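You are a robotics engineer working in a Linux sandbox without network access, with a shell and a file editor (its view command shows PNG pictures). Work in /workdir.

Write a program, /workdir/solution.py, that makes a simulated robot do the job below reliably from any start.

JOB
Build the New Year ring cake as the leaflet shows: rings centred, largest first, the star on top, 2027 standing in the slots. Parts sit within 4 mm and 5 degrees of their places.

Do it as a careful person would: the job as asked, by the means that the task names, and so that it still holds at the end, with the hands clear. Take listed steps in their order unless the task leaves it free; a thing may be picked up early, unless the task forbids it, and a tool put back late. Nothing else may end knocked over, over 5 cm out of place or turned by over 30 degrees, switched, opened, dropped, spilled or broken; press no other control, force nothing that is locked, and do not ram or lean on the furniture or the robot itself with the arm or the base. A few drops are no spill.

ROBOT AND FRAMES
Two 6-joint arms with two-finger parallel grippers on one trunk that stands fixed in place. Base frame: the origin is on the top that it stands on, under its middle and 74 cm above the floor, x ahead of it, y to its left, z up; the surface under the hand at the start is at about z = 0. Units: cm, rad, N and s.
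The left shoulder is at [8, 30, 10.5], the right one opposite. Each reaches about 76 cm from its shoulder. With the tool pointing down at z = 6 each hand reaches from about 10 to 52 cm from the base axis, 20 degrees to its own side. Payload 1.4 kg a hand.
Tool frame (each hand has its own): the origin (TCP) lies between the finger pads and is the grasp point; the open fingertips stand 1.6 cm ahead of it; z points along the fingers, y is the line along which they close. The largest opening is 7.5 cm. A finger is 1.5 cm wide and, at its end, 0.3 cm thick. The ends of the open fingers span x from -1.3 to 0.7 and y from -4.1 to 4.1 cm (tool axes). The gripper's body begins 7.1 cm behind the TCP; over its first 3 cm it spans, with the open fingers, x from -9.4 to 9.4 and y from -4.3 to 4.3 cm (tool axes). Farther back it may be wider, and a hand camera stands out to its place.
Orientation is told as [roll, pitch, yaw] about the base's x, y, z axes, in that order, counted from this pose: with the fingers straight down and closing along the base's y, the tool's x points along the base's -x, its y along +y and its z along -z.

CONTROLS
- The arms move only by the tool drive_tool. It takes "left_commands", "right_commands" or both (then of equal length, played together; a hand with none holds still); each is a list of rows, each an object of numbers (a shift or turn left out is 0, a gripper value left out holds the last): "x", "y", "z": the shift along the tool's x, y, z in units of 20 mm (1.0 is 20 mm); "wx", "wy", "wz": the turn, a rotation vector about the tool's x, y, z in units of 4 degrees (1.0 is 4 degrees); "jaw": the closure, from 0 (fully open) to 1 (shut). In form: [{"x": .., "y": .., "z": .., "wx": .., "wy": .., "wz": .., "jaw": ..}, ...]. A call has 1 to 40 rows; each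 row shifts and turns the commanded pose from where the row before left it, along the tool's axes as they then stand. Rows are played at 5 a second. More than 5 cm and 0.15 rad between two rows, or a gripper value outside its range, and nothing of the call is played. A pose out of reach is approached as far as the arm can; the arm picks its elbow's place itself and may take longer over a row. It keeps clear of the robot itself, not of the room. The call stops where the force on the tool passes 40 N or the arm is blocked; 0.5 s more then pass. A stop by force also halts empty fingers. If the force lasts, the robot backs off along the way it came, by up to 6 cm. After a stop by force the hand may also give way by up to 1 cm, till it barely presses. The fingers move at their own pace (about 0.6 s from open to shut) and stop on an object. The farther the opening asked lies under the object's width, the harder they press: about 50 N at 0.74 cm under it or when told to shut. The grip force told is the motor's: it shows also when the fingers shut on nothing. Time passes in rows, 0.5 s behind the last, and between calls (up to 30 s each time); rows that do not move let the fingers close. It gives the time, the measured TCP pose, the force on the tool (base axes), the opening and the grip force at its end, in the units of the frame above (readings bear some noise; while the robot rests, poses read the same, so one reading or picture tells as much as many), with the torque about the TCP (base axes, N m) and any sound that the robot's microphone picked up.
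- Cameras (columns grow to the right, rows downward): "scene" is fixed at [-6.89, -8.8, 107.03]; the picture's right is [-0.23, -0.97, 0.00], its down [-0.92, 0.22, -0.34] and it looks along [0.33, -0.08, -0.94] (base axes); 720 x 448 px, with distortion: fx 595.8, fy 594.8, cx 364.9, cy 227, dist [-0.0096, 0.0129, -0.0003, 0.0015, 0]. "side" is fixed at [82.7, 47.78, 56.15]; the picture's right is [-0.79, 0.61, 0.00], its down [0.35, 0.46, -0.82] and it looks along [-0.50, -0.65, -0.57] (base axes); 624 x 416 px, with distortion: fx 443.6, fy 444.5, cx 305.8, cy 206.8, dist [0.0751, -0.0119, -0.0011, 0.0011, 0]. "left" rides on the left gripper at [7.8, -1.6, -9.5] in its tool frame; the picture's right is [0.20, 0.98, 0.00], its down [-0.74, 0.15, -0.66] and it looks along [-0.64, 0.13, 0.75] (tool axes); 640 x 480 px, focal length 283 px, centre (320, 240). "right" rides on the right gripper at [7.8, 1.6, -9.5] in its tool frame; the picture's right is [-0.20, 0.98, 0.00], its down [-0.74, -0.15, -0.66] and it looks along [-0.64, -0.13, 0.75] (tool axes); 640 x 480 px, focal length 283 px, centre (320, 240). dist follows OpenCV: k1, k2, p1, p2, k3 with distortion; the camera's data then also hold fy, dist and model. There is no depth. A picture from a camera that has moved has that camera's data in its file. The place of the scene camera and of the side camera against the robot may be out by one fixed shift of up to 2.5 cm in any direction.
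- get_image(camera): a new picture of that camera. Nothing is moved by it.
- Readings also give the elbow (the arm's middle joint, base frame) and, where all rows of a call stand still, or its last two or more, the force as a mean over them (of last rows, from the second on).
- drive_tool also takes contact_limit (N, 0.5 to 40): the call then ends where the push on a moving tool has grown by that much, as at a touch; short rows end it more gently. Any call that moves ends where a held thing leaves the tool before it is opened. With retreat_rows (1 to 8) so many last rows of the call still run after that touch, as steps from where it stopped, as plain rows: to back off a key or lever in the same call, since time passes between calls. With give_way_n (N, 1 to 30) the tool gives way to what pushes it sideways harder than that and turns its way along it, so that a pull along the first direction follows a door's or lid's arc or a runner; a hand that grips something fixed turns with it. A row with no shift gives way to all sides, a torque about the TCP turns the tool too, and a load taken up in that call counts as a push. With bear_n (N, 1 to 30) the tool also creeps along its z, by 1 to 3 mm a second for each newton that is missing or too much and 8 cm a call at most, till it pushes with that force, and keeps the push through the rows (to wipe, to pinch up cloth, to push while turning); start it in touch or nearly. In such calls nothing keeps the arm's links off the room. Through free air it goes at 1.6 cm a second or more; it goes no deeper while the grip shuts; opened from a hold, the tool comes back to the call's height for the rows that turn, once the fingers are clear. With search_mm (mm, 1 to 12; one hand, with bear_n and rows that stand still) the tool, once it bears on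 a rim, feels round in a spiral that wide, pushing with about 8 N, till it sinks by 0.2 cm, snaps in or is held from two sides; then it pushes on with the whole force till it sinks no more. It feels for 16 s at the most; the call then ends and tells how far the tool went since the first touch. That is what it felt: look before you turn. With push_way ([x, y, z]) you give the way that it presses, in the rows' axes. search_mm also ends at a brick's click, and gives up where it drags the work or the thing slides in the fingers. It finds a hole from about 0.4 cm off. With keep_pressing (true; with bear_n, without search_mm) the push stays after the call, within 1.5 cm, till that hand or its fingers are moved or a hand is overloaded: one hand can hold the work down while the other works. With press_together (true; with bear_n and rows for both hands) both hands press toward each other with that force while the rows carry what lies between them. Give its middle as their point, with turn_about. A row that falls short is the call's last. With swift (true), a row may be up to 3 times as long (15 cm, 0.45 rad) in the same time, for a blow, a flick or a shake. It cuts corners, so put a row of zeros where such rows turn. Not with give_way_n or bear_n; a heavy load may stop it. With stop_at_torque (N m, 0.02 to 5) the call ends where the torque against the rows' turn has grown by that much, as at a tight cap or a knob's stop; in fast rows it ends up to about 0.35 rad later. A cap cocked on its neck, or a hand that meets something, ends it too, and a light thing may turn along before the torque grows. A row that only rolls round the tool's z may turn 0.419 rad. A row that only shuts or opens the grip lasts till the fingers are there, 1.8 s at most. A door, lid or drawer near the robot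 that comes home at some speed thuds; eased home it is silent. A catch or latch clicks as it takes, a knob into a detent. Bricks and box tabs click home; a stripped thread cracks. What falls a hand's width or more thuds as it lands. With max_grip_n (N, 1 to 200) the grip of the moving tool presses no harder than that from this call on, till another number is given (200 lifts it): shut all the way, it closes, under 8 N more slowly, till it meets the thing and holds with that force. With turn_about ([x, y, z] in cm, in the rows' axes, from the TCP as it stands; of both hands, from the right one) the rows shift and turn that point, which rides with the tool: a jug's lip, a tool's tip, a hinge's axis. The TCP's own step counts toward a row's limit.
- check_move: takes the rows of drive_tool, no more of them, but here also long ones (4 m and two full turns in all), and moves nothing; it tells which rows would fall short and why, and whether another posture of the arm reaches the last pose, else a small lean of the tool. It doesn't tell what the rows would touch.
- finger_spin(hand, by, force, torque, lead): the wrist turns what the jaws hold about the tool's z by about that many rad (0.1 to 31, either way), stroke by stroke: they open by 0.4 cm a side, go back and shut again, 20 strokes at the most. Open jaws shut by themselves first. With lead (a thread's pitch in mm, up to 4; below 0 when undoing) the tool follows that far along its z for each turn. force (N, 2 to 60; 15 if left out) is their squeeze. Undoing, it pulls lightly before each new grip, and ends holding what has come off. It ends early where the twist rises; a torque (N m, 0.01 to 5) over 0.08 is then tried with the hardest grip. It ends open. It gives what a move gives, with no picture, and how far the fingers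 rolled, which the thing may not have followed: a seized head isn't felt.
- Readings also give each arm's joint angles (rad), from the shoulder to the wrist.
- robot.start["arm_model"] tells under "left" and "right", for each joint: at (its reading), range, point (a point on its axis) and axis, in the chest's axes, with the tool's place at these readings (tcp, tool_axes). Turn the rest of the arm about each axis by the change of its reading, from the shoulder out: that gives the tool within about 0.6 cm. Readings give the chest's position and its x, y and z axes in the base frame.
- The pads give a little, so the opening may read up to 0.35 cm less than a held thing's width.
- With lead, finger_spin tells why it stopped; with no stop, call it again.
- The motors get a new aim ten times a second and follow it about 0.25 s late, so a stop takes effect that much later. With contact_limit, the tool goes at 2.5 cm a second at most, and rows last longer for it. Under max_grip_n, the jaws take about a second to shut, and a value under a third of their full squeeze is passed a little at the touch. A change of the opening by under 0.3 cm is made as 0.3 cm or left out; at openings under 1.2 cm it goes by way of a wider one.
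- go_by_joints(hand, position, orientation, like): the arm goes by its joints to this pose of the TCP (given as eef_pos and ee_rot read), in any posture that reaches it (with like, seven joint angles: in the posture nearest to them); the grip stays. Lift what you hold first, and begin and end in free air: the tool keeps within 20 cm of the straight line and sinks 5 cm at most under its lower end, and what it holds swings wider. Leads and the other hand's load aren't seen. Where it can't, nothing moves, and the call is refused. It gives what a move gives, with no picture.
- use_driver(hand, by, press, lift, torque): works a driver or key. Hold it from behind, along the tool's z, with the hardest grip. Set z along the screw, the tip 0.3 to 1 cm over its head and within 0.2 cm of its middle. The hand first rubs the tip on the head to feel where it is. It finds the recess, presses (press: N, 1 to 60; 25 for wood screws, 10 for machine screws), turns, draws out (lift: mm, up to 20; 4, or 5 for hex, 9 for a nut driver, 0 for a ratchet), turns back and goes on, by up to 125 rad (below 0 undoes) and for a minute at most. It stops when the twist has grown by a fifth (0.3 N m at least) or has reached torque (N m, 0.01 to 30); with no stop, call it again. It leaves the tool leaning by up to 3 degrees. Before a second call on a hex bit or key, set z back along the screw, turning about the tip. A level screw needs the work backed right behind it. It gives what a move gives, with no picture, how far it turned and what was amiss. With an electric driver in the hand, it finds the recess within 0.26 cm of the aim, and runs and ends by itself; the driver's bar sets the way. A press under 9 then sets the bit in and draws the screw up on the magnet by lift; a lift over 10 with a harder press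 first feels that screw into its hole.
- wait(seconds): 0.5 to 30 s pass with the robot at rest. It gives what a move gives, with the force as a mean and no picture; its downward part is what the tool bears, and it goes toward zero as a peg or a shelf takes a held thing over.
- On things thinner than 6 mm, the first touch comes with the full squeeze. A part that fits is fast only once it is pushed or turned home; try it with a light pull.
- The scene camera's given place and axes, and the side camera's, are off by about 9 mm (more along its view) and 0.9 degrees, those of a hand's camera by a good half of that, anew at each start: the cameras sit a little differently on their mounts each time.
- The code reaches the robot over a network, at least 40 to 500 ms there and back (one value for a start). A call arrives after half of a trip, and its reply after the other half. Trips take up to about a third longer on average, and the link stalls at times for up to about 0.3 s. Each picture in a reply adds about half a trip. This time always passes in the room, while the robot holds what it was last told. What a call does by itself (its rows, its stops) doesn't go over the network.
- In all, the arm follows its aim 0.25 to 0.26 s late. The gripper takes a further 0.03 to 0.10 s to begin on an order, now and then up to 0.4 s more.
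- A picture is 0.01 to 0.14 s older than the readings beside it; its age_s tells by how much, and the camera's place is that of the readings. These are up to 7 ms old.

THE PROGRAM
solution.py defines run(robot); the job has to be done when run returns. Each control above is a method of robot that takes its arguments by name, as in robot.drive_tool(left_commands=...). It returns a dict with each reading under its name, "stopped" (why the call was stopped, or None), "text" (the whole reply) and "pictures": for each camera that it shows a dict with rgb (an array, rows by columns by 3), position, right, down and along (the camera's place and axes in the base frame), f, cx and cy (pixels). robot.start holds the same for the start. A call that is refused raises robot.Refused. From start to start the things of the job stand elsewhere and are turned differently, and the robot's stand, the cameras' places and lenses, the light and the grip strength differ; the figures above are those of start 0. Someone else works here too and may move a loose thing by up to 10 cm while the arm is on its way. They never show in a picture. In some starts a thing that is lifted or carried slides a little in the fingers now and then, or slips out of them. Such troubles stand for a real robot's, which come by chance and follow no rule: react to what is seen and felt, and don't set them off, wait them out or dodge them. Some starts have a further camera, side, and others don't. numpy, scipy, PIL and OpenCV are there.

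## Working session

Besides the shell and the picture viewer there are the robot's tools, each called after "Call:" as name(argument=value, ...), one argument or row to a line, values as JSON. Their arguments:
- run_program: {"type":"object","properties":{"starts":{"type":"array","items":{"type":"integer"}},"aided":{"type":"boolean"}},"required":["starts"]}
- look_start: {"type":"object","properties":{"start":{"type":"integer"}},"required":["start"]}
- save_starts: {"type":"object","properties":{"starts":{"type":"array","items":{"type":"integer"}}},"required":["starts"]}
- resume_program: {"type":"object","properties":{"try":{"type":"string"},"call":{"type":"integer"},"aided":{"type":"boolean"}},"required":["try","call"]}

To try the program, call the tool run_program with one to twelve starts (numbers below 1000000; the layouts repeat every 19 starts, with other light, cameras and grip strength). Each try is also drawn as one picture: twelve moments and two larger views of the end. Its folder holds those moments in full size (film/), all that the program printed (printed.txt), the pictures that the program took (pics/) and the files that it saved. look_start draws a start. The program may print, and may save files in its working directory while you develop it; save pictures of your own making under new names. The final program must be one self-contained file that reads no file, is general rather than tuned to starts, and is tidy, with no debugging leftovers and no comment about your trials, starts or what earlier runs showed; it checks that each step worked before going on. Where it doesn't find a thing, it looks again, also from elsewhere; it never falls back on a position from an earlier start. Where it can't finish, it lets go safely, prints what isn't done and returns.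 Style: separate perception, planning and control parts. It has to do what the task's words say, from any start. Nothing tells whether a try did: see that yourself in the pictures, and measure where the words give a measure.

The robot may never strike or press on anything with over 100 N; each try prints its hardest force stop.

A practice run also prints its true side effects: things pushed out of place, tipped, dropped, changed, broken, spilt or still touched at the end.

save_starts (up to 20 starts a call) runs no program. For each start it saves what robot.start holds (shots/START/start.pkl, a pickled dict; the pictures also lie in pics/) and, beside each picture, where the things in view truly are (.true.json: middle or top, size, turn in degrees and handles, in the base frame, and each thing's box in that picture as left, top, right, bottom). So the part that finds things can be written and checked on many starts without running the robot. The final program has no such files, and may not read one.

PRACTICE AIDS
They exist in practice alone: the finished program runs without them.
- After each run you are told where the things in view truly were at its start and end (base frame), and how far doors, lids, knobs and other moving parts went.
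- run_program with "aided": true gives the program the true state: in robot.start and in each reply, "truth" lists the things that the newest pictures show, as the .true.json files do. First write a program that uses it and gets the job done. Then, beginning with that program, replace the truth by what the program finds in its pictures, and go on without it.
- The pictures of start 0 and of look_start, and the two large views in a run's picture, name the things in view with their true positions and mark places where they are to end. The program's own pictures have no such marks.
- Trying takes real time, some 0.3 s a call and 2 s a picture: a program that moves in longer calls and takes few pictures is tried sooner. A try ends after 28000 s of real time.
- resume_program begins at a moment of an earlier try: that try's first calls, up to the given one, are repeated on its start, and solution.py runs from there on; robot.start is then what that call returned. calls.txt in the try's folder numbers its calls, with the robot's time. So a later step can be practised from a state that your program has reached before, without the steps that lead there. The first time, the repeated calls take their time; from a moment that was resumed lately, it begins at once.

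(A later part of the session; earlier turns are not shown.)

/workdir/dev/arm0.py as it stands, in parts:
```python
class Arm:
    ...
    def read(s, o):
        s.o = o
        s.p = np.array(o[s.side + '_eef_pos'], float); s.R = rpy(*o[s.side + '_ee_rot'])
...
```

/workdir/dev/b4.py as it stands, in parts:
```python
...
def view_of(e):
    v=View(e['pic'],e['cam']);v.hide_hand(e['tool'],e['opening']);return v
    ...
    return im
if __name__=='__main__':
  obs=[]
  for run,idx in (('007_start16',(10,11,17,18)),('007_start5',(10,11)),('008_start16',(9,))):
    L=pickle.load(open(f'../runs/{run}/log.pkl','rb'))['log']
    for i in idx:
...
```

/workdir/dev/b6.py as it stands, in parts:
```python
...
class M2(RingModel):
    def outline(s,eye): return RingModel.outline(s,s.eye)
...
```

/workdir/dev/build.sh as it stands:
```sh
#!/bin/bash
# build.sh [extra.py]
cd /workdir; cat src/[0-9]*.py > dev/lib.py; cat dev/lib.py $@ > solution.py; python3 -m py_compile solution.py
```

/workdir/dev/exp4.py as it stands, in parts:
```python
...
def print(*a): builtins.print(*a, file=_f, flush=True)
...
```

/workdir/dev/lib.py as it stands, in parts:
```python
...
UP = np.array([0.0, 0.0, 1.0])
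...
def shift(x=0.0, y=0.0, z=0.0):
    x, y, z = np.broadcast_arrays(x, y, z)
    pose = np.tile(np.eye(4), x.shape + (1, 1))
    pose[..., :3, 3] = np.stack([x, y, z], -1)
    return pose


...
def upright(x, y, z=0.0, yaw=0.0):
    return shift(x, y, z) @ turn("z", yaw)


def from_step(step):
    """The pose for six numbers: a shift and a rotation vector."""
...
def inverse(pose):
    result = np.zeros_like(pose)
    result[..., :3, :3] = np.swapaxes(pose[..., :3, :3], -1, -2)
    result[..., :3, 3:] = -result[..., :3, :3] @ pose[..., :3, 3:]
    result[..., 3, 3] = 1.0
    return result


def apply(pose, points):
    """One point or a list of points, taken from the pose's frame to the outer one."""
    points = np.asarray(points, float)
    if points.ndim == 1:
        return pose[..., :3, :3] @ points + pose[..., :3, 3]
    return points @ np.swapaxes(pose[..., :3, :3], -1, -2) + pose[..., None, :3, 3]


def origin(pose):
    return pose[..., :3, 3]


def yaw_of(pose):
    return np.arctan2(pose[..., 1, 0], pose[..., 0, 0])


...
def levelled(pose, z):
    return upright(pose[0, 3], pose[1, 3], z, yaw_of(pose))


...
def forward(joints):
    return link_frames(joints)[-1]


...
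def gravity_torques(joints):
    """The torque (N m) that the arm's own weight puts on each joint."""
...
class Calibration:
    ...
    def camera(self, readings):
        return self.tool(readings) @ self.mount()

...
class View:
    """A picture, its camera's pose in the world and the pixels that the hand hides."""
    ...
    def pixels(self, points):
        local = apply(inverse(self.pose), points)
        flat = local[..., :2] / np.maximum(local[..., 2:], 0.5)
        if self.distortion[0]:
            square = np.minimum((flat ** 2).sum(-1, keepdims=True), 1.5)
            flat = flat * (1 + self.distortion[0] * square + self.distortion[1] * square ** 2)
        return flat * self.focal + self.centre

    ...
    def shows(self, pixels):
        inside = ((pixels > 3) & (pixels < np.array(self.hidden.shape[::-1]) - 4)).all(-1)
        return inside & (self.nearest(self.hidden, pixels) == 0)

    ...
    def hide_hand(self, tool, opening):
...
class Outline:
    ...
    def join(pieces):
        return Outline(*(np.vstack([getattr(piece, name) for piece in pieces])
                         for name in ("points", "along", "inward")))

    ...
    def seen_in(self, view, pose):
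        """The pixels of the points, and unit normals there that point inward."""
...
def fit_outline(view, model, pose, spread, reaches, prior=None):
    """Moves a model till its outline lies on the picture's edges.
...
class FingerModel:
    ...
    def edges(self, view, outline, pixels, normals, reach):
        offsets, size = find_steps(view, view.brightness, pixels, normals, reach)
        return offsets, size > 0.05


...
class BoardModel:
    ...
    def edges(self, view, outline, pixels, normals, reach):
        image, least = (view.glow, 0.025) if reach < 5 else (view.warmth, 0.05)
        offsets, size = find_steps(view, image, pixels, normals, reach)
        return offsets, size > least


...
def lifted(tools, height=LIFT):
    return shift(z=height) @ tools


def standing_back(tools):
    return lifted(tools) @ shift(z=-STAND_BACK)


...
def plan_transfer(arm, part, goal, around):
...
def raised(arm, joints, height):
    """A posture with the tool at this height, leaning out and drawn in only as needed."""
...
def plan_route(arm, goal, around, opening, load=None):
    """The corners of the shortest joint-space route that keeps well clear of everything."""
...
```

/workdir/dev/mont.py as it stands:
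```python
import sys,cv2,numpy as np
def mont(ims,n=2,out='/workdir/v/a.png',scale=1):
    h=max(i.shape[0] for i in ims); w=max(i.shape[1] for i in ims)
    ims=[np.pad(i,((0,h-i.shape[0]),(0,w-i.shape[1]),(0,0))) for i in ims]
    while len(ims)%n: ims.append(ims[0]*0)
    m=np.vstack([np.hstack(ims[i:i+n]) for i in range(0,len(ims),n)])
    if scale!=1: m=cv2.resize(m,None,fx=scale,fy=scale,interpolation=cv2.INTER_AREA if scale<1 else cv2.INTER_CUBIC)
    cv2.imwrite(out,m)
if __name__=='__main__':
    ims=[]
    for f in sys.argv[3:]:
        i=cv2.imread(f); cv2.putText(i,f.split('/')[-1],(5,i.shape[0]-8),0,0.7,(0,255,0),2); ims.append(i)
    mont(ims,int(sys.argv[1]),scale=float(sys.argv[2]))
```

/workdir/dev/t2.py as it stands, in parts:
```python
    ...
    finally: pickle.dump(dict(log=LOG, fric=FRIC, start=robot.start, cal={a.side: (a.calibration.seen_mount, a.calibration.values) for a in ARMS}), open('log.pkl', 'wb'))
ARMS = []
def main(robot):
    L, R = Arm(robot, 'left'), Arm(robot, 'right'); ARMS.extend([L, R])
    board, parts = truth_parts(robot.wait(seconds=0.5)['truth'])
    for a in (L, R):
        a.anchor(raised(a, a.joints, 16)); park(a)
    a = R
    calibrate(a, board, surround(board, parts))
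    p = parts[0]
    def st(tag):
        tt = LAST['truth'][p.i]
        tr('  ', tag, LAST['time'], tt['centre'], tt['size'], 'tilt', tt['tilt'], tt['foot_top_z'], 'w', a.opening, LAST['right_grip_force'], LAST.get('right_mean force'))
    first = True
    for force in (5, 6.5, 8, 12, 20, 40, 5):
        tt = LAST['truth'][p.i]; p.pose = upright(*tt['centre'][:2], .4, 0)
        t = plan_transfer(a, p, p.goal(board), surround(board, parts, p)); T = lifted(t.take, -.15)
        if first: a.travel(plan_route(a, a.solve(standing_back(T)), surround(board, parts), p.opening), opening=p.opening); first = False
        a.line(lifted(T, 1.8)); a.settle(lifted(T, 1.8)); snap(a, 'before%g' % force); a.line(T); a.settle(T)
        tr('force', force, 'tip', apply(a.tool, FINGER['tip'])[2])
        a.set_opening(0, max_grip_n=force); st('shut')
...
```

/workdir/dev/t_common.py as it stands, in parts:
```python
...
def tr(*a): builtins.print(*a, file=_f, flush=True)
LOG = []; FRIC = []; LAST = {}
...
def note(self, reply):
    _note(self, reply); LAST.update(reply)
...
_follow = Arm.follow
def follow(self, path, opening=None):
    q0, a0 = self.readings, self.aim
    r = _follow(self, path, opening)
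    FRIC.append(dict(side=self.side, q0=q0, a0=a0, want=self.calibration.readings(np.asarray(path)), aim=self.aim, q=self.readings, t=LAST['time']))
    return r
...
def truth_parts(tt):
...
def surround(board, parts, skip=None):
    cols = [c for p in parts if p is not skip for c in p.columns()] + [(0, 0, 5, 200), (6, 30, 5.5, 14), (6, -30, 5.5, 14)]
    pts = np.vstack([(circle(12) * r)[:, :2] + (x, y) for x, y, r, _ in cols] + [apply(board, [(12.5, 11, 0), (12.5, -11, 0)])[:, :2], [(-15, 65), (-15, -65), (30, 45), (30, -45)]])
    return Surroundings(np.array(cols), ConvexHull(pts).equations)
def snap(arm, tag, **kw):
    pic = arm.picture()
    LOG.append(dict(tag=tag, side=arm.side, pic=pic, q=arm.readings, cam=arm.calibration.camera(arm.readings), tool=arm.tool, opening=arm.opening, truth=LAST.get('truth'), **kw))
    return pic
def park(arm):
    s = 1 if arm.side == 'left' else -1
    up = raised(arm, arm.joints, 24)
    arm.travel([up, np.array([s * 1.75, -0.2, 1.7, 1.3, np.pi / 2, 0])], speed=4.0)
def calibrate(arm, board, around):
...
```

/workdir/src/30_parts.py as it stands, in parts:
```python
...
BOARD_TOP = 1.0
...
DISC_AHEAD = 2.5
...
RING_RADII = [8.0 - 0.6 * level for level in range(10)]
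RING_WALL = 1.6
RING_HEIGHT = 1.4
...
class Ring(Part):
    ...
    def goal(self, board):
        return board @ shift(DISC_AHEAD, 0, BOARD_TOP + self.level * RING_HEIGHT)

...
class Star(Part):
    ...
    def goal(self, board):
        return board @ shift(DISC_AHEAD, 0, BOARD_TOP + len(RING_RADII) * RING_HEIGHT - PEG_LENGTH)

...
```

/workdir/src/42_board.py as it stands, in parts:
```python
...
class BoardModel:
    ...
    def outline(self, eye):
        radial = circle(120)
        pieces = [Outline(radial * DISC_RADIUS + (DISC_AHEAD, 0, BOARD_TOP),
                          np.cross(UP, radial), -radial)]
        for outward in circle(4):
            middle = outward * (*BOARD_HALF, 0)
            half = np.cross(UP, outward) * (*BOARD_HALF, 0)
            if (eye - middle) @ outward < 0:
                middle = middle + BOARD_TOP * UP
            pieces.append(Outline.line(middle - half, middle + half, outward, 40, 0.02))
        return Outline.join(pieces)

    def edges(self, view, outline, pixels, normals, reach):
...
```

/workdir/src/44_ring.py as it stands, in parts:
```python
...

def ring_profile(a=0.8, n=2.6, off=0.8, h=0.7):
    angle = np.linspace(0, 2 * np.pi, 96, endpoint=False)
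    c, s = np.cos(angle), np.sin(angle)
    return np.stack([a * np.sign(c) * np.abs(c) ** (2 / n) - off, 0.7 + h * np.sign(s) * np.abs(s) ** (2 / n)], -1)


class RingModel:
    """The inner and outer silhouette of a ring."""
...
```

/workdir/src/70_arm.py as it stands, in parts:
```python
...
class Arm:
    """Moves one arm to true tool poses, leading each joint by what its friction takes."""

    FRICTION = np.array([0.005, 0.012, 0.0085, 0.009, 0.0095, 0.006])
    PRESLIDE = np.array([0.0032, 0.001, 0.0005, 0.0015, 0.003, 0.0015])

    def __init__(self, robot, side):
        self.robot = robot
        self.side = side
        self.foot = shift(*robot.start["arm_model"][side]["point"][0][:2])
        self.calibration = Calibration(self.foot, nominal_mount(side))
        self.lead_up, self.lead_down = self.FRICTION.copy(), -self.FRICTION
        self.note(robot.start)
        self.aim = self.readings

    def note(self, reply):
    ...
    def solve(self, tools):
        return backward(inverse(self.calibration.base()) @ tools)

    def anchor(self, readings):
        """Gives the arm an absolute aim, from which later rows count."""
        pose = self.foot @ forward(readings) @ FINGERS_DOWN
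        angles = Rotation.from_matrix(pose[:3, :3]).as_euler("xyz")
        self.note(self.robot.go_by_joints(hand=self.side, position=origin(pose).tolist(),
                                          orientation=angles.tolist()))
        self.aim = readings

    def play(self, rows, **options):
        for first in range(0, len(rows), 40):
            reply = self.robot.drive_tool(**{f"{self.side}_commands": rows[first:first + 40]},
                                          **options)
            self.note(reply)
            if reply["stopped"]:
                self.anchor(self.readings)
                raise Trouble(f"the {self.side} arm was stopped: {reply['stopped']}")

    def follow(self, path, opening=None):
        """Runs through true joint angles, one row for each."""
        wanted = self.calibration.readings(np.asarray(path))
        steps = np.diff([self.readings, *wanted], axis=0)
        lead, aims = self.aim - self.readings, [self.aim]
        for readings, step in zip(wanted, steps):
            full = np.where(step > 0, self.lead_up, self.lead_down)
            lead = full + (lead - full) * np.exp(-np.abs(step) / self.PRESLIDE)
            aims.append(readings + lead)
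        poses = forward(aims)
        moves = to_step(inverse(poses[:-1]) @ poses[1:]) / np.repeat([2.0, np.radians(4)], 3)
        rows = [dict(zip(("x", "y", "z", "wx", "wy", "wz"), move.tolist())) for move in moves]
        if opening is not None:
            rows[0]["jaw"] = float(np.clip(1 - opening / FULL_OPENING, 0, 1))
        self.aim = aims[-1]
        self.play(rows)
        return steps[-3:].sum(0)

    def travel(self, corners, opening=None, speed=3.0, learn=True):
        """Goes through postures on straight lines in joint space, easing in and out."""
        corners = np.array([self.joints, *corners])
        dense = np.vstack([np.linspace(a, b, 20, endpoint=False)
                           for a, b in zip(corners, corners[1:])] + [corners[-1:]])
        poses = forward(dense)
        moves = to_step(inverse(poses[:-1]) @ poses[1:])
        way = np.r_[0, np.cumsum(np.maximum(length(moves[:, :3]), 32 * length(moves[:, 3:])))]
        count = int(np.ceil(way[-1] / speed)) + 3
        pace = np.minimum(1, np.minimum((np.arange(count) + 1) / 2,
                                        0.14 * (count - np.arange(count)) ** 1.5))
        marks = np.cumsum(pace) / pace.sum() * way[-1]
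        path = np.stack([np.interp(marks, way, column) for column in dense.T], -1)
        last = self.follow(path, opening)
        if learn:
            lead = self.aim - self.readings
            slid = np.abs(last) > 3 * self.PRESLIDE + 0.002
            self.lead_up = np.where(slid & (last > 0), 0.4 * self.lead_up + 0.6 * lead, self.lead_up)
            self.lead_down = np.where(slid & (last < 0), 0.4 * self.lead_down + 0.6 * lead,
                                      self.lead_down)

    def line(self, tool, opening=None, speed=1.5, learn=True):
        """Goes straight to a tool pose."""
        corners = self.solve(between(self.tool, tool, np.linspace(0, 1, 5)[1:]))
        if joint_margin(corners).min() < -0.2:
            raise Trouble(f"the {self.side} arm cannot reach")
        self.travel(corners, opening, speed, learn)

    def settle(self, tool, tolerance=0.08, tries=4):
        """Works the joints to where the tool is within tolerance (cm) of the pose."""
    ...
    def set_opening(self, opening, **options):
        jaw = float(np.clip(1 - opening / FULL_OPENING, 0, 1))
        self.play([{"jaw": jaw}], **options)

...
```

View /workdir/v/a.png

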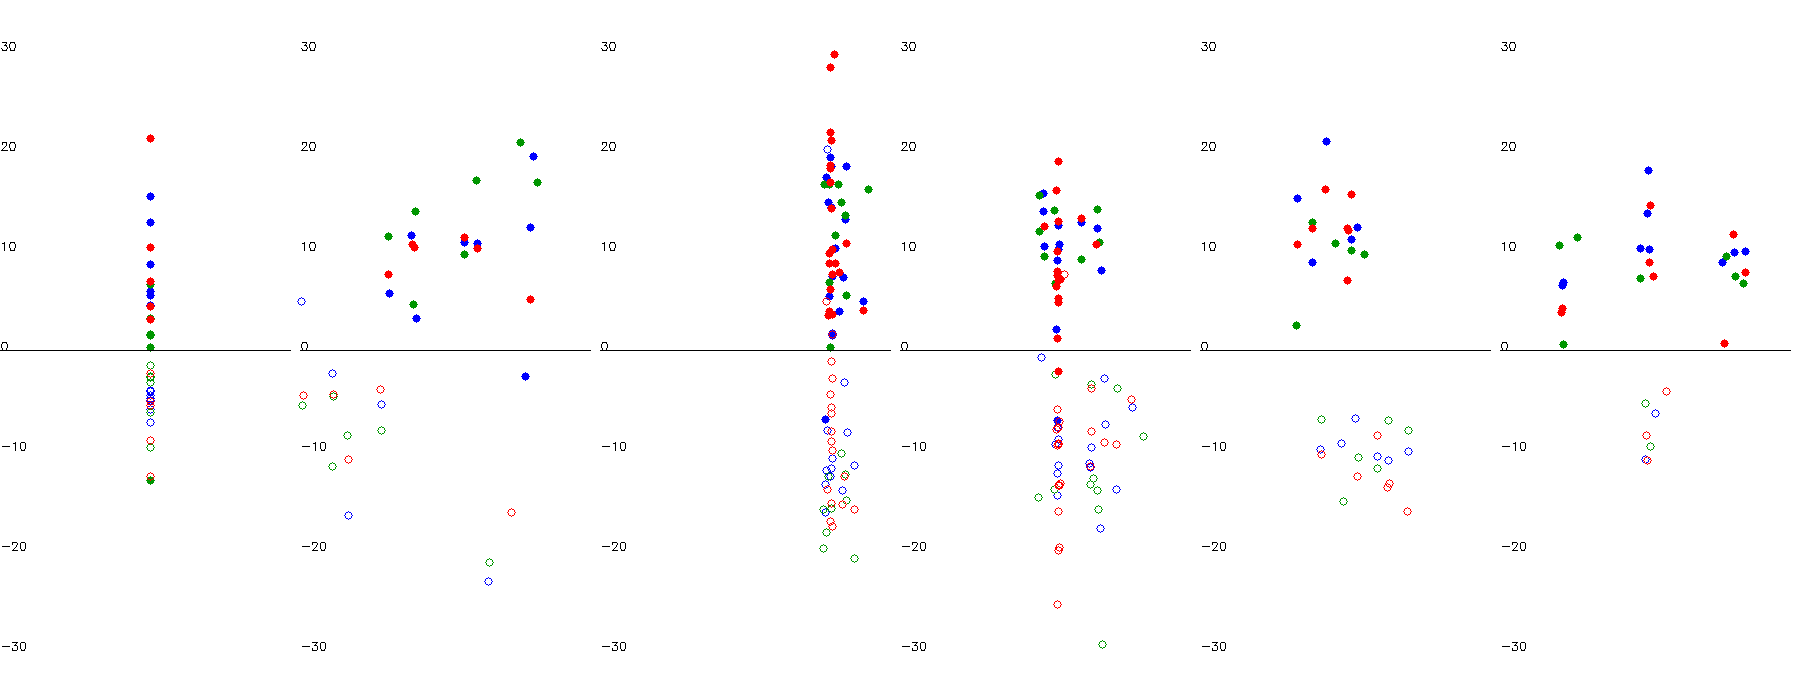

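```bash
cd /workdir; python3 - <<'EOF'
s=open('src/70_arm.py').read()
s=s.replace('''    FRICTION = np.array([0.005, 0.012, 0.0085, 0.009, 0.0095, 0.006])
''','''    FRICTION = np.array([0.005, 0.005, 0.011, 0.010, 0.010, 0.008])
    LOAD_FRICTION = np.array([0.0, 0.25, 0.0, 0.0, 0.0, 0.0])
''')
s=s.replace('''        self.lead_up, self.lead_down = self.FRICTION.copy(), -self.FRICTION
''','''        self.friction = self.FRICTION
''')
a=s.index('    def follow(');b=s.index('        poses = forward(aims)')
s=s[:a]+'''    def load_factor(self, readings):
        return 1 + self.LOAD_FRICTION * np.abs(gravity_torques(readings))

    def follow(self, path, opening=None):
        """Runs through true joint angles, one row for each."""
        wanted = self.calibration.readings(np.asarray(path))
        steps = np.diff([self.readings, *wanted], axis=0)
        lead, aims = self.aim - self.readings, [self.aim]
        for readings, step, band in zip(wanted, steps, self.friction * self.load_factor(wanted)):
            stuck = np.abs(readings - self.readings) < 0.025
            full = np.sign(step) * np.maximum(band, stuck * np.sign(step) * lead)
            lead = full + (lead - full) * np.exp(-np.abs(step) / self.PRESLIDE)
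            aims.append(readings + lead)
'''+s[b:]
a=s.index('        if learn:');b=s.index('    def line(')
s=s[:a]+'''        if learn:
            met = np.sign(last) * (self.aim - self.readings) / self.load_factor(self.readings)
            met = np.clip(met, 0.4 * self.FRICTION, 2.0 * self.FRICTION)
            self.friction = self.friction + 0.15 * (met - self.friction) * (np.abs(last) > 0.015)

'''+s[b:]
s=s.replace('''                self.anchor(self.readings)
''','''                self.aim = self.readings
''')
open('src/70_arm.py','w').write(s)
s=open('src/42_board.py').read()
s=s.replace('(DISC_AHEAD, 0, BOARD_TOP),','(DISC_AHEAD, 0, BOARD_TOP + 0.08),').replace('''                middle = middle + BOARD_TOP * UP
''','''                middle = middle + BOARD_TOP * UP
            else:
                middle = middle + (BOARD_TOP - 0.87) * UP
''')
open('src/42_board.py','w').write(s)
s=open('dev/t_common.py').read()
s=s.replace("t=LAST['time']))","t=LAST['time'], F=LAST[self.side + '_ft_force'], M=LAST[self.side + '_torque'], fr=self.friction))")
s+='''
ARMS = []
def run(robot):
    try: main(robot)
    finally: pickle.dump(dict(log=LOG, fric=FRIC, start=robot.start, cal={a.side: (a.calibration.seen_mount, a.calibration.values) for a in ARMS}), open('log.pkl', 'wb'))
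def prelude(robot, both=False):
    L, R = Arm(robot, 'left'), Arm(robot, 'right'); ARMS.extend([L, R])
    board, parts = truth_parts(robot.wait(seconds=0.5)['truth'])
    for a in (L, R):
        a.anchor(raised(a, a.joints, 16)); park(a)
    snap(R, 'park'); LOG[-1]['pic'] = robot.get_image(camera='scene')['pictures']['scene']
    if both: calibrate(L, board, surround(board, parts)); park(L)
    calibrate(R, board, surround(board, parts))
    return L, R, board, parts
def locate_ring(a, p, tag):
    v = View(snap(a, tag, part=p.i), a.calibration.camera(a.readings)); v.hide_hand(a.tool, a.opening)
    f = fit_outline(v, RingModel(p.radius), p.pose, [1, 1, .3, .006, .006, .01], (12, 8, 4, 3, 2))
    return levelled(f.pose, f.pose[2, 3])
'''
open('dev/t_common.py','w').write(s)
s=open('src/44_ring.py').read().replace('a=0.8, n=2.6, off=0.8, h=0.7','a=0.78, n=2.05, off=0.77, h=0.8')
open('src/44_ring.py','w').write(s)
s=open('src/30_parts.py').read().replace('RING_WALL = 1.6','RING_WALL = 1.45')
open('src/30_parts.py','w').write(s)
EOF
cat > dev/t3.py <<'EOF'
MODES = [(0, 4), (0, 5), (0, 6), (0, 7), (1.25, 200), (1.15, 200), (1.05, 200), (0.95, 200)]
def main(robot):
    L, a, board, parts = prelude(robot)
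    off = int(os.environ.get('X', 0)) + int(abs(hash(tuple(np.round(origin(parts[11].pose), 1)))) % 8)
    for k, i in enumerate((0, 2, 1, 3, 4)):
        p = parts[i]; asked, force = MODES[(off + 3 * k) % 8]
        t = plan_transfer(a, p, p.goal(board), surround(board, parts, p)); rel = inverse(shift(*origin(p.pose))) @ t.take
        a.travel(plan_route(a, a.solve(standing_back(t.take)), surround(board, parts), p.opening), opening=p.opening)
        P = locate_ring(a, p, 'before'); T = lifted(shift(*origin(P)) @ rel, -.1)
        a.line(lifted(T, 1.6)); a.settle(lifted(T, 1.6), .15); a.line(T); a.settle(T, .12)
        S = []
        def st(): S.append('%.2f/%.0f' % (a.opening, LAST['right_grip_force']))
        def tl(): S.append('T%d' % LAST['truth'][p.i]['tilt'])
        a.set_opening(asked, max_grip_n=force); st()
        for n in range(4): a.note(robot.wait(seconds=0.5)); st()
        try:
            a.line(lifted(T, 2.2)); S.append('up'); st(); tl()
            for n in range(3): a.note(robot.wait(seconds=2)); st(); tl()
            snap(a, 'lift', part=p.i)
            a.line(T, learn=False); st()
        except Trouble as e: tr(e)
        a.set_opening(3.0)
        a.line(lifted(T)); a.line(standing_back(T)); snap(a, 'after', part=p.i)
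        tr('ring', i, (asked, force), 'dz %.2f' % (P[2, 3] - .4), ' '.join(S))
import os
EOF
dev/build.sh dev/t_common.py dev/t3.py
```

```text
(no output)
```

Call:
run_program(
  starts=[0,5,8,17],
  aided=true,
)

```text
start 0: the program ran to its end; ended at 218 s after 139 calls; force stops 0; side effects: none; picture: runs/009_start0/film.png
truly, at the start (base frame, cm): slate cake board middle [41.0, -20.8, 1.0], turned -89.0 degrees; almond ring middle [29.1, 12.8, 1.1], turned -90.0 degrees; almond ring middle [40.2, -57.2, 1.1], turned -83.0 degrees; almond ring middle [45.4, 1.4, 1.1], turned -90.0 degrees; almond ring middle [25.3, -46.3, 1.1], turned -83.0 degrees; almond ring middle [21.6, -61.6, 1.1], turned -83.0 degrees; almond ring middle [48.4, 16.2, 1.1], turned -90.0 degrees; almond ring middle [29.1, 12.8, 1.1], turned -90.0 degrees; almond ring middle [40.2, -57.2, 1.1], turned -83.0 degrees; almond ring middle [45.4, 1.4, 1.1], turned -90.0 degrees; almond ring middle [25.3, -46.3, 1.1], turned -83.0 degrees; chocolate star topper middle [25.4, -2.2, 3.9], turned -90.0 degrees; chocolate figure two middle [20.3, -17.9, 3.7], turned -87.0 degrees; chocolate figure zero middle [21.0, -29.9, 3.7], turned -87.0 degrees; chocolate figure two middle [20.7, -23.9, 3.7], turned -87.0 degrees; chocolate figure seven middle [20.0, -12.0, 3.7], turned -87.0 degrees
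truly, at the end (base frame, cm): slate cake board middle [41.0, -20.8, 1.0], turned -89.0 degrees; almond ring middle [28.7, 13.2, 1.1], turned -87.0 degrees; almond ring middle [40.0, -57.2, 1.1], turned -86.0 degrees; almond ring middle [45.5, 1.6, 1.1], turned -87.0 degrees; almond ring middle [25.2, -46.5, 1.1], turned -85.0 degrees; almond ring middle [21.5, -61.3, 1.1], turned -87.0 degrees; almond ring middle [48.4, 16.2, 1.1], turned -90.0 degrees; almond ring middle [29.0, 12.8, 1.1], turned -90.0 degrees; almond ring middle [40.2, -57.2, 1.1], turned -83.0 degrees; almond ring middle [45.4, 1.4, 1.1], turned -90.0 degrees; almond ring middle [25.3, -46.3, 1.1], turned -83.0 degrees; chocolate star topper middle [25.5, -2.2, 3.9], turned -90.0 degrees; chocolate figure two middle [20.3, -17.9, 3.7], turned -87.0 degrees; chocolate figure zero middle [21.0, -29.9, 3.7], turned -87.0 degrees; chocolate figure two middle [20.7, -23.9, 3.7], turned -87.0 degrees; chocolate figure seven middle [20.0, -12.0, 3.7], turned -87.0 degrees

start 5: the program ran to its end; ended at 198 s after 136 calls; force stops 0; side effects: rc ring4 broken; picture: runs/009_start5/film.png
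truly, at the start (base frame, cm): slate cake board middle [41.5, -21.0, 1.0], turned -90.0 degrees; almond ring middle [29.1, 12.5, 1.1], turned -88.0 degrees; almond ring middle [41.9, -58.0, 1.1], turned -96.0 degrees; almond ring middle [45.8, 1.5, 1.1], turned -88.0 degrees; almond ring middle [29.8, -44.1, 1.1], turned -96.0 degrees; almond ring middle [22.8, -58.2, 1.1], turned -96.0 degrees; almond ring middle [48.3, 16.4, 1.1], turned -88.0 degrees; almond ring middle [29.1, 12.5, 1.1], turned -88.0 degrees; almond ring middle [41.9, -58.0, 1.1], turned -96.0 degrees; almond ring middle [45.8, 1.5, 1.1], turned -88.0 degrees; almond ring middle [29.8, -44.1, 1.1], turned -96.0 degrees; chocolate star topper middle [25.9, -2.6, 3.9], turned -88.0 degrees; chocolate figure two middle [21.8, -18.6, 3.7], turned -86.0 degrees; chocolate figure zero middle [22.5, -30.6, 3.7], turned -86.0 degrees; chocolate figure two middle [22.1, -24.5, 3.7], turned -86.0 degrees; chocolate figure seven middle [21.4, -12.7, 3.7], turned -86.0 degrees
truly, at the end (base frame, cm): slate cake board middle [41.5, -21.0, 1.0], turned -90.0 degrees; almond ring middle [28.5, 12.2, 1.1], turned -84.0 degrees; almond ring middle [42.1, -57.7, 1.1], turned -92.0 degrees; almond ring middle [45.5, 1.2, 1.1], turned -85.0 degrees; almond ring middle [29.4, -43.9, 1.1], turned -98.0 degrees; almond ring middle [22.9, -58.3, 1.1], turned -95.0 degrees; almond ring middle [48.3, 16.4, 1.1], turned -88.0 degrees; almond ring middle [29.1, 12.4, 1.1], turned -88.0 degrees; almond ring middle [41.9, -58.0, 1.1], turned -96.0 degrees; almond ring middle [45.8, 1.5, 1.1], turned -88.0 degrees; almond ring middle [29.7, -44.2, 1.1], turned -96.0 degrees; chocolate star topper middle [25.9, -2.6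, 3.9], turned -88.0 degrees; chocolate figure two middle [21.8, -18.6, 3.7], turned -86.0 degrees; chocolate figure zero middle [22.5, -30.6, 3.7], turned -86.0 degrees; chocolate figure two middle [22.1, -24.5, 3.7], turned -86.0 degrees; chocolate figure seven middle [21.4, -12.7, 3.7], turned -86.0 degrees

start 8: the program ran to its end; ended at 195 s after 132 calls; force stops 0; side effects: rc ring0 broken; rc ring1 broken; picture: runs/009_start8/film.png
truly, at the start (base frame, cm): slate cake board middle [42.4, -21.4, 1.0], turned -88.0 degrees; almond ring middle [23.8, 13.2, 1.1], turned -88.0 degrees; almond ring middle [44.6, -55.4, 1.1], turned -88.0 degrees; almond ring middle [40.5, 2.4, 1.1], turned -88.0 degrees; almond ring middle [30.7, -43.5, 1.1], turned -88.0 degrees; almond ring middle [25.7, -58.4, 1.1], turned -88.0 degrees; almond ring middle [42.9, 17.3, 1.1], turned -88.0 degrees; almond ring middle [23.8, 13.2, 1.1], turned -88.0 degrees; almond ring middle [44.6, -55.4, 1.1], turned -88.0 degrees; almond ring middle [40.5, 2.4, 1.1], turned -88.0 degrees; almond ring middle [30.7, -43.5, 1.1], turned -88.0 degrees; chocolate star topper middle [20.7, -1.9, 3.9], turned -88.0 degrees; chocolate figure two middle [21.6, -17.9, 3.7], turned -100.0 degrees; chocolate figure zero middle [19.5, -29.7, 3.7], turned -100.0 degrees; chocolate figure two middle [20.5, -23.8, 3.7], turned -100.0 degrees; chocolate figure seven middle [22.7, -12.1, 3.7], turned -100.0 degrees
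truly, at the end (base frame, cm): slate cake board middle [42.4, -21.4, 1.0], turned -88.0 degrees; almond ring middle [23.9, 13.5, 1.1], turned -91.0 degrees; almond ring middle [44.7, -55.6, 1.1], turned -88.0 degrees; almond ring middle [40.9, 2.4, 1.1], turned -92.0 degrees; almond ring middle [30.7, -43.8, 1.1], turned -91.0 degrees; almond ring middle [25.6, -58.2, 1.1], turned -88.0 degrees; almond ring middle [42.9, 17.3, 1.1], turned -88.0 degrees; almond ring middle [24.5, 12.5, 1.1], turned -86.0 degrees; almond ring middle [44.6, -54.6, 1.1], turned -87.0 degrees; almond ring middle [40.5, 2.4, 1.1], turned -88.0 degrees; almond ring middle [30.7, -43.5, 1.1], turned -88.0 degrees; chocolate star topper middle [20.7, -1.9, 3.9], turned -88.0 degrees; chocolate figure two middle [21.6, -17.9, 3.7], turned -100.0 degrees; chocolate figure zero middle [19.5, -29.7, 3.7], turned -100.0 degrees; chocolate figure two middle [20.5, -23.8, 3.7], turned -100.0 degrees; chocolate figure seven middle [22.7, -12.1, 3.7], turned -100.0 degrees

start 17: the program ran to its end; ended at 215 s after 130 calls; force stops 0; side effects: none; picture: runs/009_start17/film.png
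truly, at the start (base frame, cm): slate cake board middle [40.6, -20.5, 1.0], turned -91.0 degrees; almond ring middle [21.2, 13.0, 1.1], turned -89.0 degrees; almond ring middle [46.6, -58.6, 1.1], turned -94.0 degrees; almond ring middle [37.8, 1.9, 1.1], turned -89.0 degrees; almond ring middle [34.0, -45.2, 1.1], turned -94.0 degrees; almond ring middle [27.5, -59.5, 1.1], turned -94.0 degrees; almond ring middle [40.5, 16.7, 1.1], turned -89.0 degrees; almond ring middle [21.2, 13.0, 1.1], turned -89.0 degrees; almond ring middle [46.6, -58.6, 1.1], turned -94.0 degrees; almond ring middle [37.8, 1.9, 1.1], turned -89.0 degrees; almond ring middle [34.0, -45.2, 1.1], turned -94.0 degrees; chocolate star topper middle [17.8, -2.0, 3.9], turned -89.0 degrees; chocolate figure two middle [21.3, -17.4, 3.7], turned -84.0 degrees; chocolate figure zero middle [22.5, -29.4, 3.7], turned -84.0 degrees; chocolate figure two middle [21.9, -23.4, 3.7], turned -84.0 degrees; chocolate figure seven middle [20.7, -11.5, 3.7], turned -84.0 degrees
truly, at the end (base frame, cm): slate cake board middle [40.6, -20.5, 1.0], turned -91.0 degrees; almond ring middle [21.0, 13.4, 1.1], turned -87.0 degrees; almond ring middle [46.6, -58.4, 1.1], turned -92.0 degrees; almond ring middle [38.3, 1.9, 1.1], turned -92.0 degrees; almond ring middle [33.9, -45.0, 1.1], turned -95.0 degrees; almond ring middle [27.4, -59.4, 1.1], turned -94.0 degrees; almond ring middle [40.5, 16.7, 1.1], turned -89.0 degrees; almond ring middle [20.4, 13.1, 1.1], turned -88.0 degrees; almond ring middle [46.4, -58.0, 1.1], turned -96.0 degrees; almond ring middle [37.8, 1.9, 1.1], turned -89.0 degrees; almond ring middle [34.0, -45.2, 1.1], turned -94.0 degrees; chocolate star topper middle [17.9, -2.0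, 3.9], turned -89.0 degrees; chocolate figure two middle [21.3, -17.4, 3.7], turned -84.0 degrees; chocolate figure zero middle [22.5, -29.4, 3.7], turned -84.0 degrees; chocolate figure two middle [21.9, -23.4, 3.7], turned -84.0 degrees; chocolate figure seven middle [20.7, -11.5, 3.7], turned -84.0 degrees
```

```bash
cd /workdir; for s in 0 5 8 17; do echo == $s; grep -v ^cal runs/009_start$s/trace.txt; done; cd dev; cat > b8.py <<'EOF'
from b4 import *
import sys
def fitsq(v,r,P,s0=1,Ls=(10,6,4,3,2),tilt=.002):
    x=np.r_[np.zeros(5),s0];m=RingModel(r)
    def A(x): return P@from_step(np.r_[x[:5],0])@np.diag([1,x[5],1,1])
    for Lr in Ls:
        o=m.outline(apply(np.linalg.inv(A(x)),v.eye));px,n=o.seen_in(v,A(x));d,ok=m.edges(v,o,px,n,Lr);ok&=v.shows(px);t=px+n*d[:,None]
        s=least_squares(lambda x:np.r_[((v.pixels(apply(A(x),o.points))-t)*n).sum(1)[ok],x[3:5]/tilt/10],x,loss='cauchy',f_scale=max(.6,Lr/5),x_scale=[1,1,1,.1,.1,.1]);x=s.x
    return A(x),x,(np.abs(s.fun)<1.2).mean(),ok.sum()
if __name__=='__main__':
  for run in sys.argv[1:]:
    L=pickle.load(open(f'../runs/{run}/log.pkl','rb'))['log'];out=[]
    for e in L:
        if e['tag'] in('before','after'):
            v=view_of(e);t=e['truth'][e['part']];P=upright(*t['centre'][:2],.4,yaw_of(e['tool']))
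            A,x,sh,n=fitsq(v,t['size'][0]/2,P,tilt=.0002)
            out.append(('| %.1f '%t['size'][0] if e['tag']=='before' else '')+'%.3f'%x[5])
    print(run,' '.join(out))
EOF
python3 b8.py 009_start0 009_start5 009_start8 009_start17
```

```text
== 0
ring 0 (1.15, 200) dz -0.06 1.29/7 1.22/4 1.22/3 1.20/3 1.20/3 up 1.22/4 T8 1.22/2 T8 1.22/3 T8 1.22/3 T8 1.20/3
ring 2 (0, 4) dz -0.16 1.29/3 1.27/3 1.27/2 1.27/2 1.27/2 up 1.29/3 T7 1.27/2 T7 1.27/2 T7 1.27/2 T7 1.15/3
ring 1 (0, 7) dz 0.01 1.45/5 1.36/3 1.33/5 1.31/4 1.31/4 up 1.31/5 T7 1.29/4 T7 1.29/4 T7 1.29/4 T7 1.29/4
ring 3 (1.05, 200) dz -0.10 1.27/12 1.17/7 1.15/7 1.15/6 1.15/6 up 1.15/6 T1 1.15/6 T0 1.15/5 T0 1.15/6 T0 1.15/5
ring 4 (0, 5) dz 0.10 1.33/5 1.29/12 1.24/3 1.24/2 1.22/2 up 1.22/3 T3 1.22/3 T3 1.22/3 T3 1.22/3 T3 1.22/2
== 5
ring 0 (0, 4) dz 0.08 1.32/5 1.27/3 1.16/3 1.16/4 1.16/3 up 1.19/4 T8 1.19/4 T8 1.19/4 T8 1.19/4 T8 1.16/3
the right arm was stopped: stopped in row 5 (right hand): the held thing left the tool; the commanded pose is now the measured one
ring 2 (0, 7) dz -0.04 1.27/3 1.24/2 1.24/2 1.24/2 1.24/2
ring 1 (1.05, 200) dz -0.11 1.24/12 1.13/7 1.13/5 1.13/5 1.13/6 up 1.13/5 T3 1.13/5 T3 1.13/5 T3 1.13/6 T3 1.13/5
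ring 3 (0, 5) dz -0.20 1.35/7 1.30/4 1.27/4 1.16/29 1.19/4 up 1.19/4 T3 1.19/5 T4 1.19/5 T4 1.19/4 T4 1.19/4
the right arm was stopped: stopped in row 1 (right hand): the held thing left the tool; the commanded pose is now the measured one
ring 4 (1.25, 200) dz -0.07 1.43/8 1.30/6 1.24/0 1.24/0 1.24/0
== 8
ring 0 (0.95, 200) dz 0.37 1.18/19 1.09/16 1.09/10 1.09/10 1.09/10 up 1.09/9 T1 1.06/10 T1 1.06/9 T1 1.06/9 T1 1.06/10
ring 2 (0, 6) dz 0.10 1.29/6 1.26/4 1.12/4 1.15/4 1.15/5 up 1.15/5 T1 1.15/6 T1 1.15/5 T1 1.15/5 T1 1.15/5
the right arm was stopped: stopped in row 1 (right hand): the held thing left the tool; the commanded pose is now the measured one
ring 1 (1.15, 200) dz -0.03 1.29/13 1.20/9 0.98/50 1.15/1 1.15/1
ring 3 (0, 4) dz -0.21 1.51/3 1.43/3 1.43/2 1.43/2 1.43/2 up 1.43/3 T6 1.43/3 T10 1.43/3 T10 1.43/3 T10 1.34/3
ring 4 (0, 7) dz 0.12 1.46/6 1.37/3 1.34/4 1.34/4 1.34/4 up 1.34/4 T0 1.34/4 T0 1.34/4 T0 1.34/4 T0 1.34/4
== 17
ring 0 (1.15, 200) dz 0.07 1.38/11 1.28/6 1.26/5 1.24/5 1.24/5 up 1.26/6 T7 1.26/6 T7 1.26/6 T7 1.26/6 T9 1.24/5
ring 2 (0, 4) dz -0.19 1.33/5 1.29/2 1.21/3 1.21/2 1.21/3 up 1.22/4 T9 1.22/3 T9 1.22/3 T9 1.22/3 T9 1.21/2
ring 1 (0, 7) dz -0.21 1.29/7 1.22/5 1.09/3 1.09/6 1.09/6 up 1.09/6 T2 1.09/6 T2 1.09/5 T2 1.09/6 T2 1.09/6
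ring 3 (1.05, 200) dz -0.21 1.26/15 1.16/5 1.16/6 1.17/6 1.17/6 up 1.16/5 T2 1.16/5 T2 1.16/6 T3 1.16/6 T3 1.16/5
ring 4 (0, 5) dz -0.06 1.53/3 1.45/2 1.45/2 1.45/2 1.45/2 up 1.46/3 T7 1.45/2 T11 1.45/2 T11 1.45/2 T12 1.36/2
009_start0 | 16.0 0.982 0.984 | 13.6 0.994 0.989 | 14.8 1.010 1.011 | 12.4 0.986 0.988 | 11.2 0.985 0.985
009_start5 | 16.0 0.993 0.991 | 13.6 0.991 0.994 | 14.8 0.998 1.001 | 12.4 0.994 0.994 | 11.2 0.988 0.741
009_start8 | 16.0 0.983 0.900 | 13.6 1.019 1.018 | 14.8 1.016 0.802 | 12.4 0.992 0.989 | 11.2 0.983 0.986
009_start17 | 16.0 0.981 0.985 | 13.6 0.986 0.988 | 14.8 1.010 0.990 | 12.4 0.989 0.988 | 11.2 0.979 0.980
```

```bash
cd /workdir; cat > dev/t4.py <<'EOF'
def main(robot):
    L, a, board, parts = prelude(robot)
    plan = {0: [(1.05, 6)] * 3 + [(1.05, 7)] * 3 + [(1.05, 8)] * 3, 2: [(0, 6)] * 3 + [(.8, 6)] * 3 + [(.8, 7)] * 3, 1: [(1.1, 8)] * 3 + [(1.1, 10)] * 3 + [(1.05, 10)] * 3}
    for i, modes in plan.items():
        p = parts[i]
        t = plan_transfer(a, p, p.goal(board), surround(board, parts, p)); rel = inverse(shift(*origin(p.pose))) @ t.take
        a.travel(plan_route(a, a.solve(standing_back(t.take)), surround(board, parts), p.opening), opening=p.opening)
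        P = locate_ring(a, p, 'before'); T = lifted(shift(*origin(P)[:2], .4) @ rel, -.1)
        a.line(lifted(T, 1.6)); a.settle(lifted(T, 1.6), .15); a.line(T); a.settle(T, .12)
        for k, (asked, force) in enumerate(modes):
            S = []
            def st(): S.append('%.2f/%-2.0f' % (a.opening, LAST['right_grip_force']))
            t0 = LAST['time']; a.set_opening(asked, max_grip_n=force); st(); dt = LAST['time'] - t0
            if k == 0 and i == 0: tr([l for l in LAST['text'].split('\n') if not l.startswith(('left', 'right_j', 'right_e', 'chest'))])
            for n in range(7): a.note(robot.wait(seconds=0.5)); st()
            tr(i, (asked, force), '%.1f' % dt, ' '.join(S))
            a.set_opening(2.6); a.note(robot.wait(seconds=1.5))
        a.line(lifted(T)); a.line(standing_back(T)); snap(a, 'after', part=p.i)
EOF
dev/build.sh dev/t_common.py dev/t4.py
```

```text
(no output)
```

Call:
run_program(
  starts=[5,8],
  aided=true,
)

```text
start 5: the program ran to its end; ended at 438 s after 329 calls; force stops 0; side effects: rc ring0 broken; rc ring1 broken; picture: runs/010_start5/film.png
truly, at the start (base frame, cm): slate cake board middle [41.5, -21.0, 1.0], turned -90.0 degrees; almond ring middle [29.1, 12.5, 1.1], turned -88.0 degrees; almond ring middle [41.9, -58.0, 1.1], turned -96.0 degrees; almond ring middle [45.8, 1.5, 1.1], turned -88.0 degrees; almond ring middle [29.8, -44.1, 1.1], turned -96.0 degrees; almond ring middle [22.8, -58.2, 1.1], turned -96.0 degrees; almond ring middle [48.3, 16.4, 1.1], turned -88.0 degrees; almond ring middle [29.1, 12.5, 1.1], turned -88.0 degrees; almond ring middle [41.9, -58.0, 1.1], turned -96.0 degrees; almond ring middle [45.8, 1.5, 1.1], turned -88.0 degrees; almond ring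 middle [29.8, -44.1, 1.1], turned -96.0 degrees; chocolate star topper middle [25.9, -2.6, 3.9], turned -88.0 degrees; chocolate figure two middle [21.8, -18.6, 3.7], turned -86.0 degrees; chocolate figure zero middle [22.5, -30.6, 3.7], turned -86.0 degrees; chocolate figure two middle [22.1, -24.5, 3.7], turned -86.0 degrees; chocolate figure seven middle [21.4, -12.7, 3.7], turned -86.0 degrees
truly, at the end (base frame, cm): slate cake board middle [41.5, -21.0, 1.0], turned -90.0 degrees; almond ring middle [28.7, 12.7, 1.1], turned -84.0 degrees; almond ring middle [42.3, -57.8, 1.1], turned -92.0 degrees; almond ring middle [45.9, 1.0, 1.1], turned -86.0 degrees; almond ring middle [29.8, -44.1, 1.1], turned -96.0 degrees; almond ring middle [22.8, -58.2, 1.1], turned -96.0 degrees; almond ring middle [48.2, 16.5, 1.1], turned -88.0 degrees; almond ring middle [29.2, 11.5, 1.1], turned -88.0 degrees; almond ring middle [42.1, -56.8, 1.1], turned -95.0 degrees; almond ring middle [45.8, 1.6, 1.1], turned -88.0 degrees; almond ring middle [29.8, -44.1, 1.1], turned -96.0 degrees; chocolate star topper middle [25.9, -2.6, 3.9], turned -88.0 degrees; chocolate figure two middle [21.8, -18.6, 3.7], turned -86.0 degrees; chocolate figure zero middle [22.5, -30.6, 3.7], turned -86.0 degrees; chocolate figure two middle [22.1, -24.5, 3.7], turned -86.0 degrees; chocolate figure seven middle [21.4, -12.7, 3.7], turned -86.0 degrees

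start 8: the program ran to its end; ended at 430 s after 330 calls; force stops 0; side effects: rc ring1 broken; picture: runs/010_start8/film.png
truly, at the start (base frame, cm): slate cake board middle [42.4, -21.4, 1.0], turned -88.0 degrees; almond ring middle [23.8, 13.2, 1.1], turned -88.0 degrees; almond ring middle [44.6, -55.4, 1.1], turned -88.0 degrees; almond ring middle [40.5, 2.4, 1.1], turned -88.0 degrees; almond ring middle [30.7, -43.5, 1.1], turned -88.0 degrees; almond ring middle [25.7, -58.4, 1.1], turned -88.0 degrees; almond ring middle [42.9, 17.3, 1.1], turned -88.0 degrees; almond ring middle [23.8, 13.2, 1.1], turned -88.0 degrees; almond ring middle [44.6, -55.4, 1.1], turned -88.0 degrees; almond ring middle [40.5, 2.4, 1.1], turned -88.0 degrees; almond ring middle [30.7, -43.5, 1.1], turned -88.0 degrees; chocolate star topper middle [20.7, -1.9, 3.9], turned -88.0 degrees; chocolate figure two middle [21.6, -17.9, 3.7], turned -100.0 degrees; chocolate figure zero middle [19.5, -29.7, 3.7], turned -100.0 degrees; chocolate figure two middle [20.5, -23.8, 3.7], turned -100.0 degrees; chocolate figure seven middle [22.7, -12.1, 3.7], turned -100.0 degrees
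truly, at the end (base frame, cm): slate cake board middle [42.4, -21.4, 1.0], turned -88.0 degrees; almond ring middle [23.3, 13.5, 1.1], turned -85.0 degrees; almond ring middle [45.2, -55.7, 1.1], turned -83.0 degrees; almond ring middle [41.1, 2.5, 1.1], turned -92.0 degrees; almond ring middle [30.7, -43.5, 1.1], turned -88.0 degrees; almond ring middle [25.7, -58.4, 1.1], turned -88.0 degrees; almond ring middle [43.0, 17.3, 1.1], turned -88.0 degrees; almond ring middle [23.3, 13.3, 1.1], turned -87.0 degrees; almond ring middle [45.0, -54.5, 1.1], turned -76.0 degrees; almond ring middle [40.6, 2.3, 1.1], turned -88.0 degrees; almond ring middle [30.7, -43.5, 1.1], turned -88.0 degrees; chocolate star topper middle [20.7, -1.9, 3.9], turned -88.0 degrees; chocolate figure two middle [21.6, -17.9, 3.7], turned -100.0 degrees; chocolate figure zero middle [19.5, -29.7, 3.7], turned -100.0 degrees; chocolate figure two middle [20.5, -23.8, 3.7], turned -100.0 degrees; chocolate figure seven middle [22.7, -12.1, 3.7], turned -100.0 degrees
```

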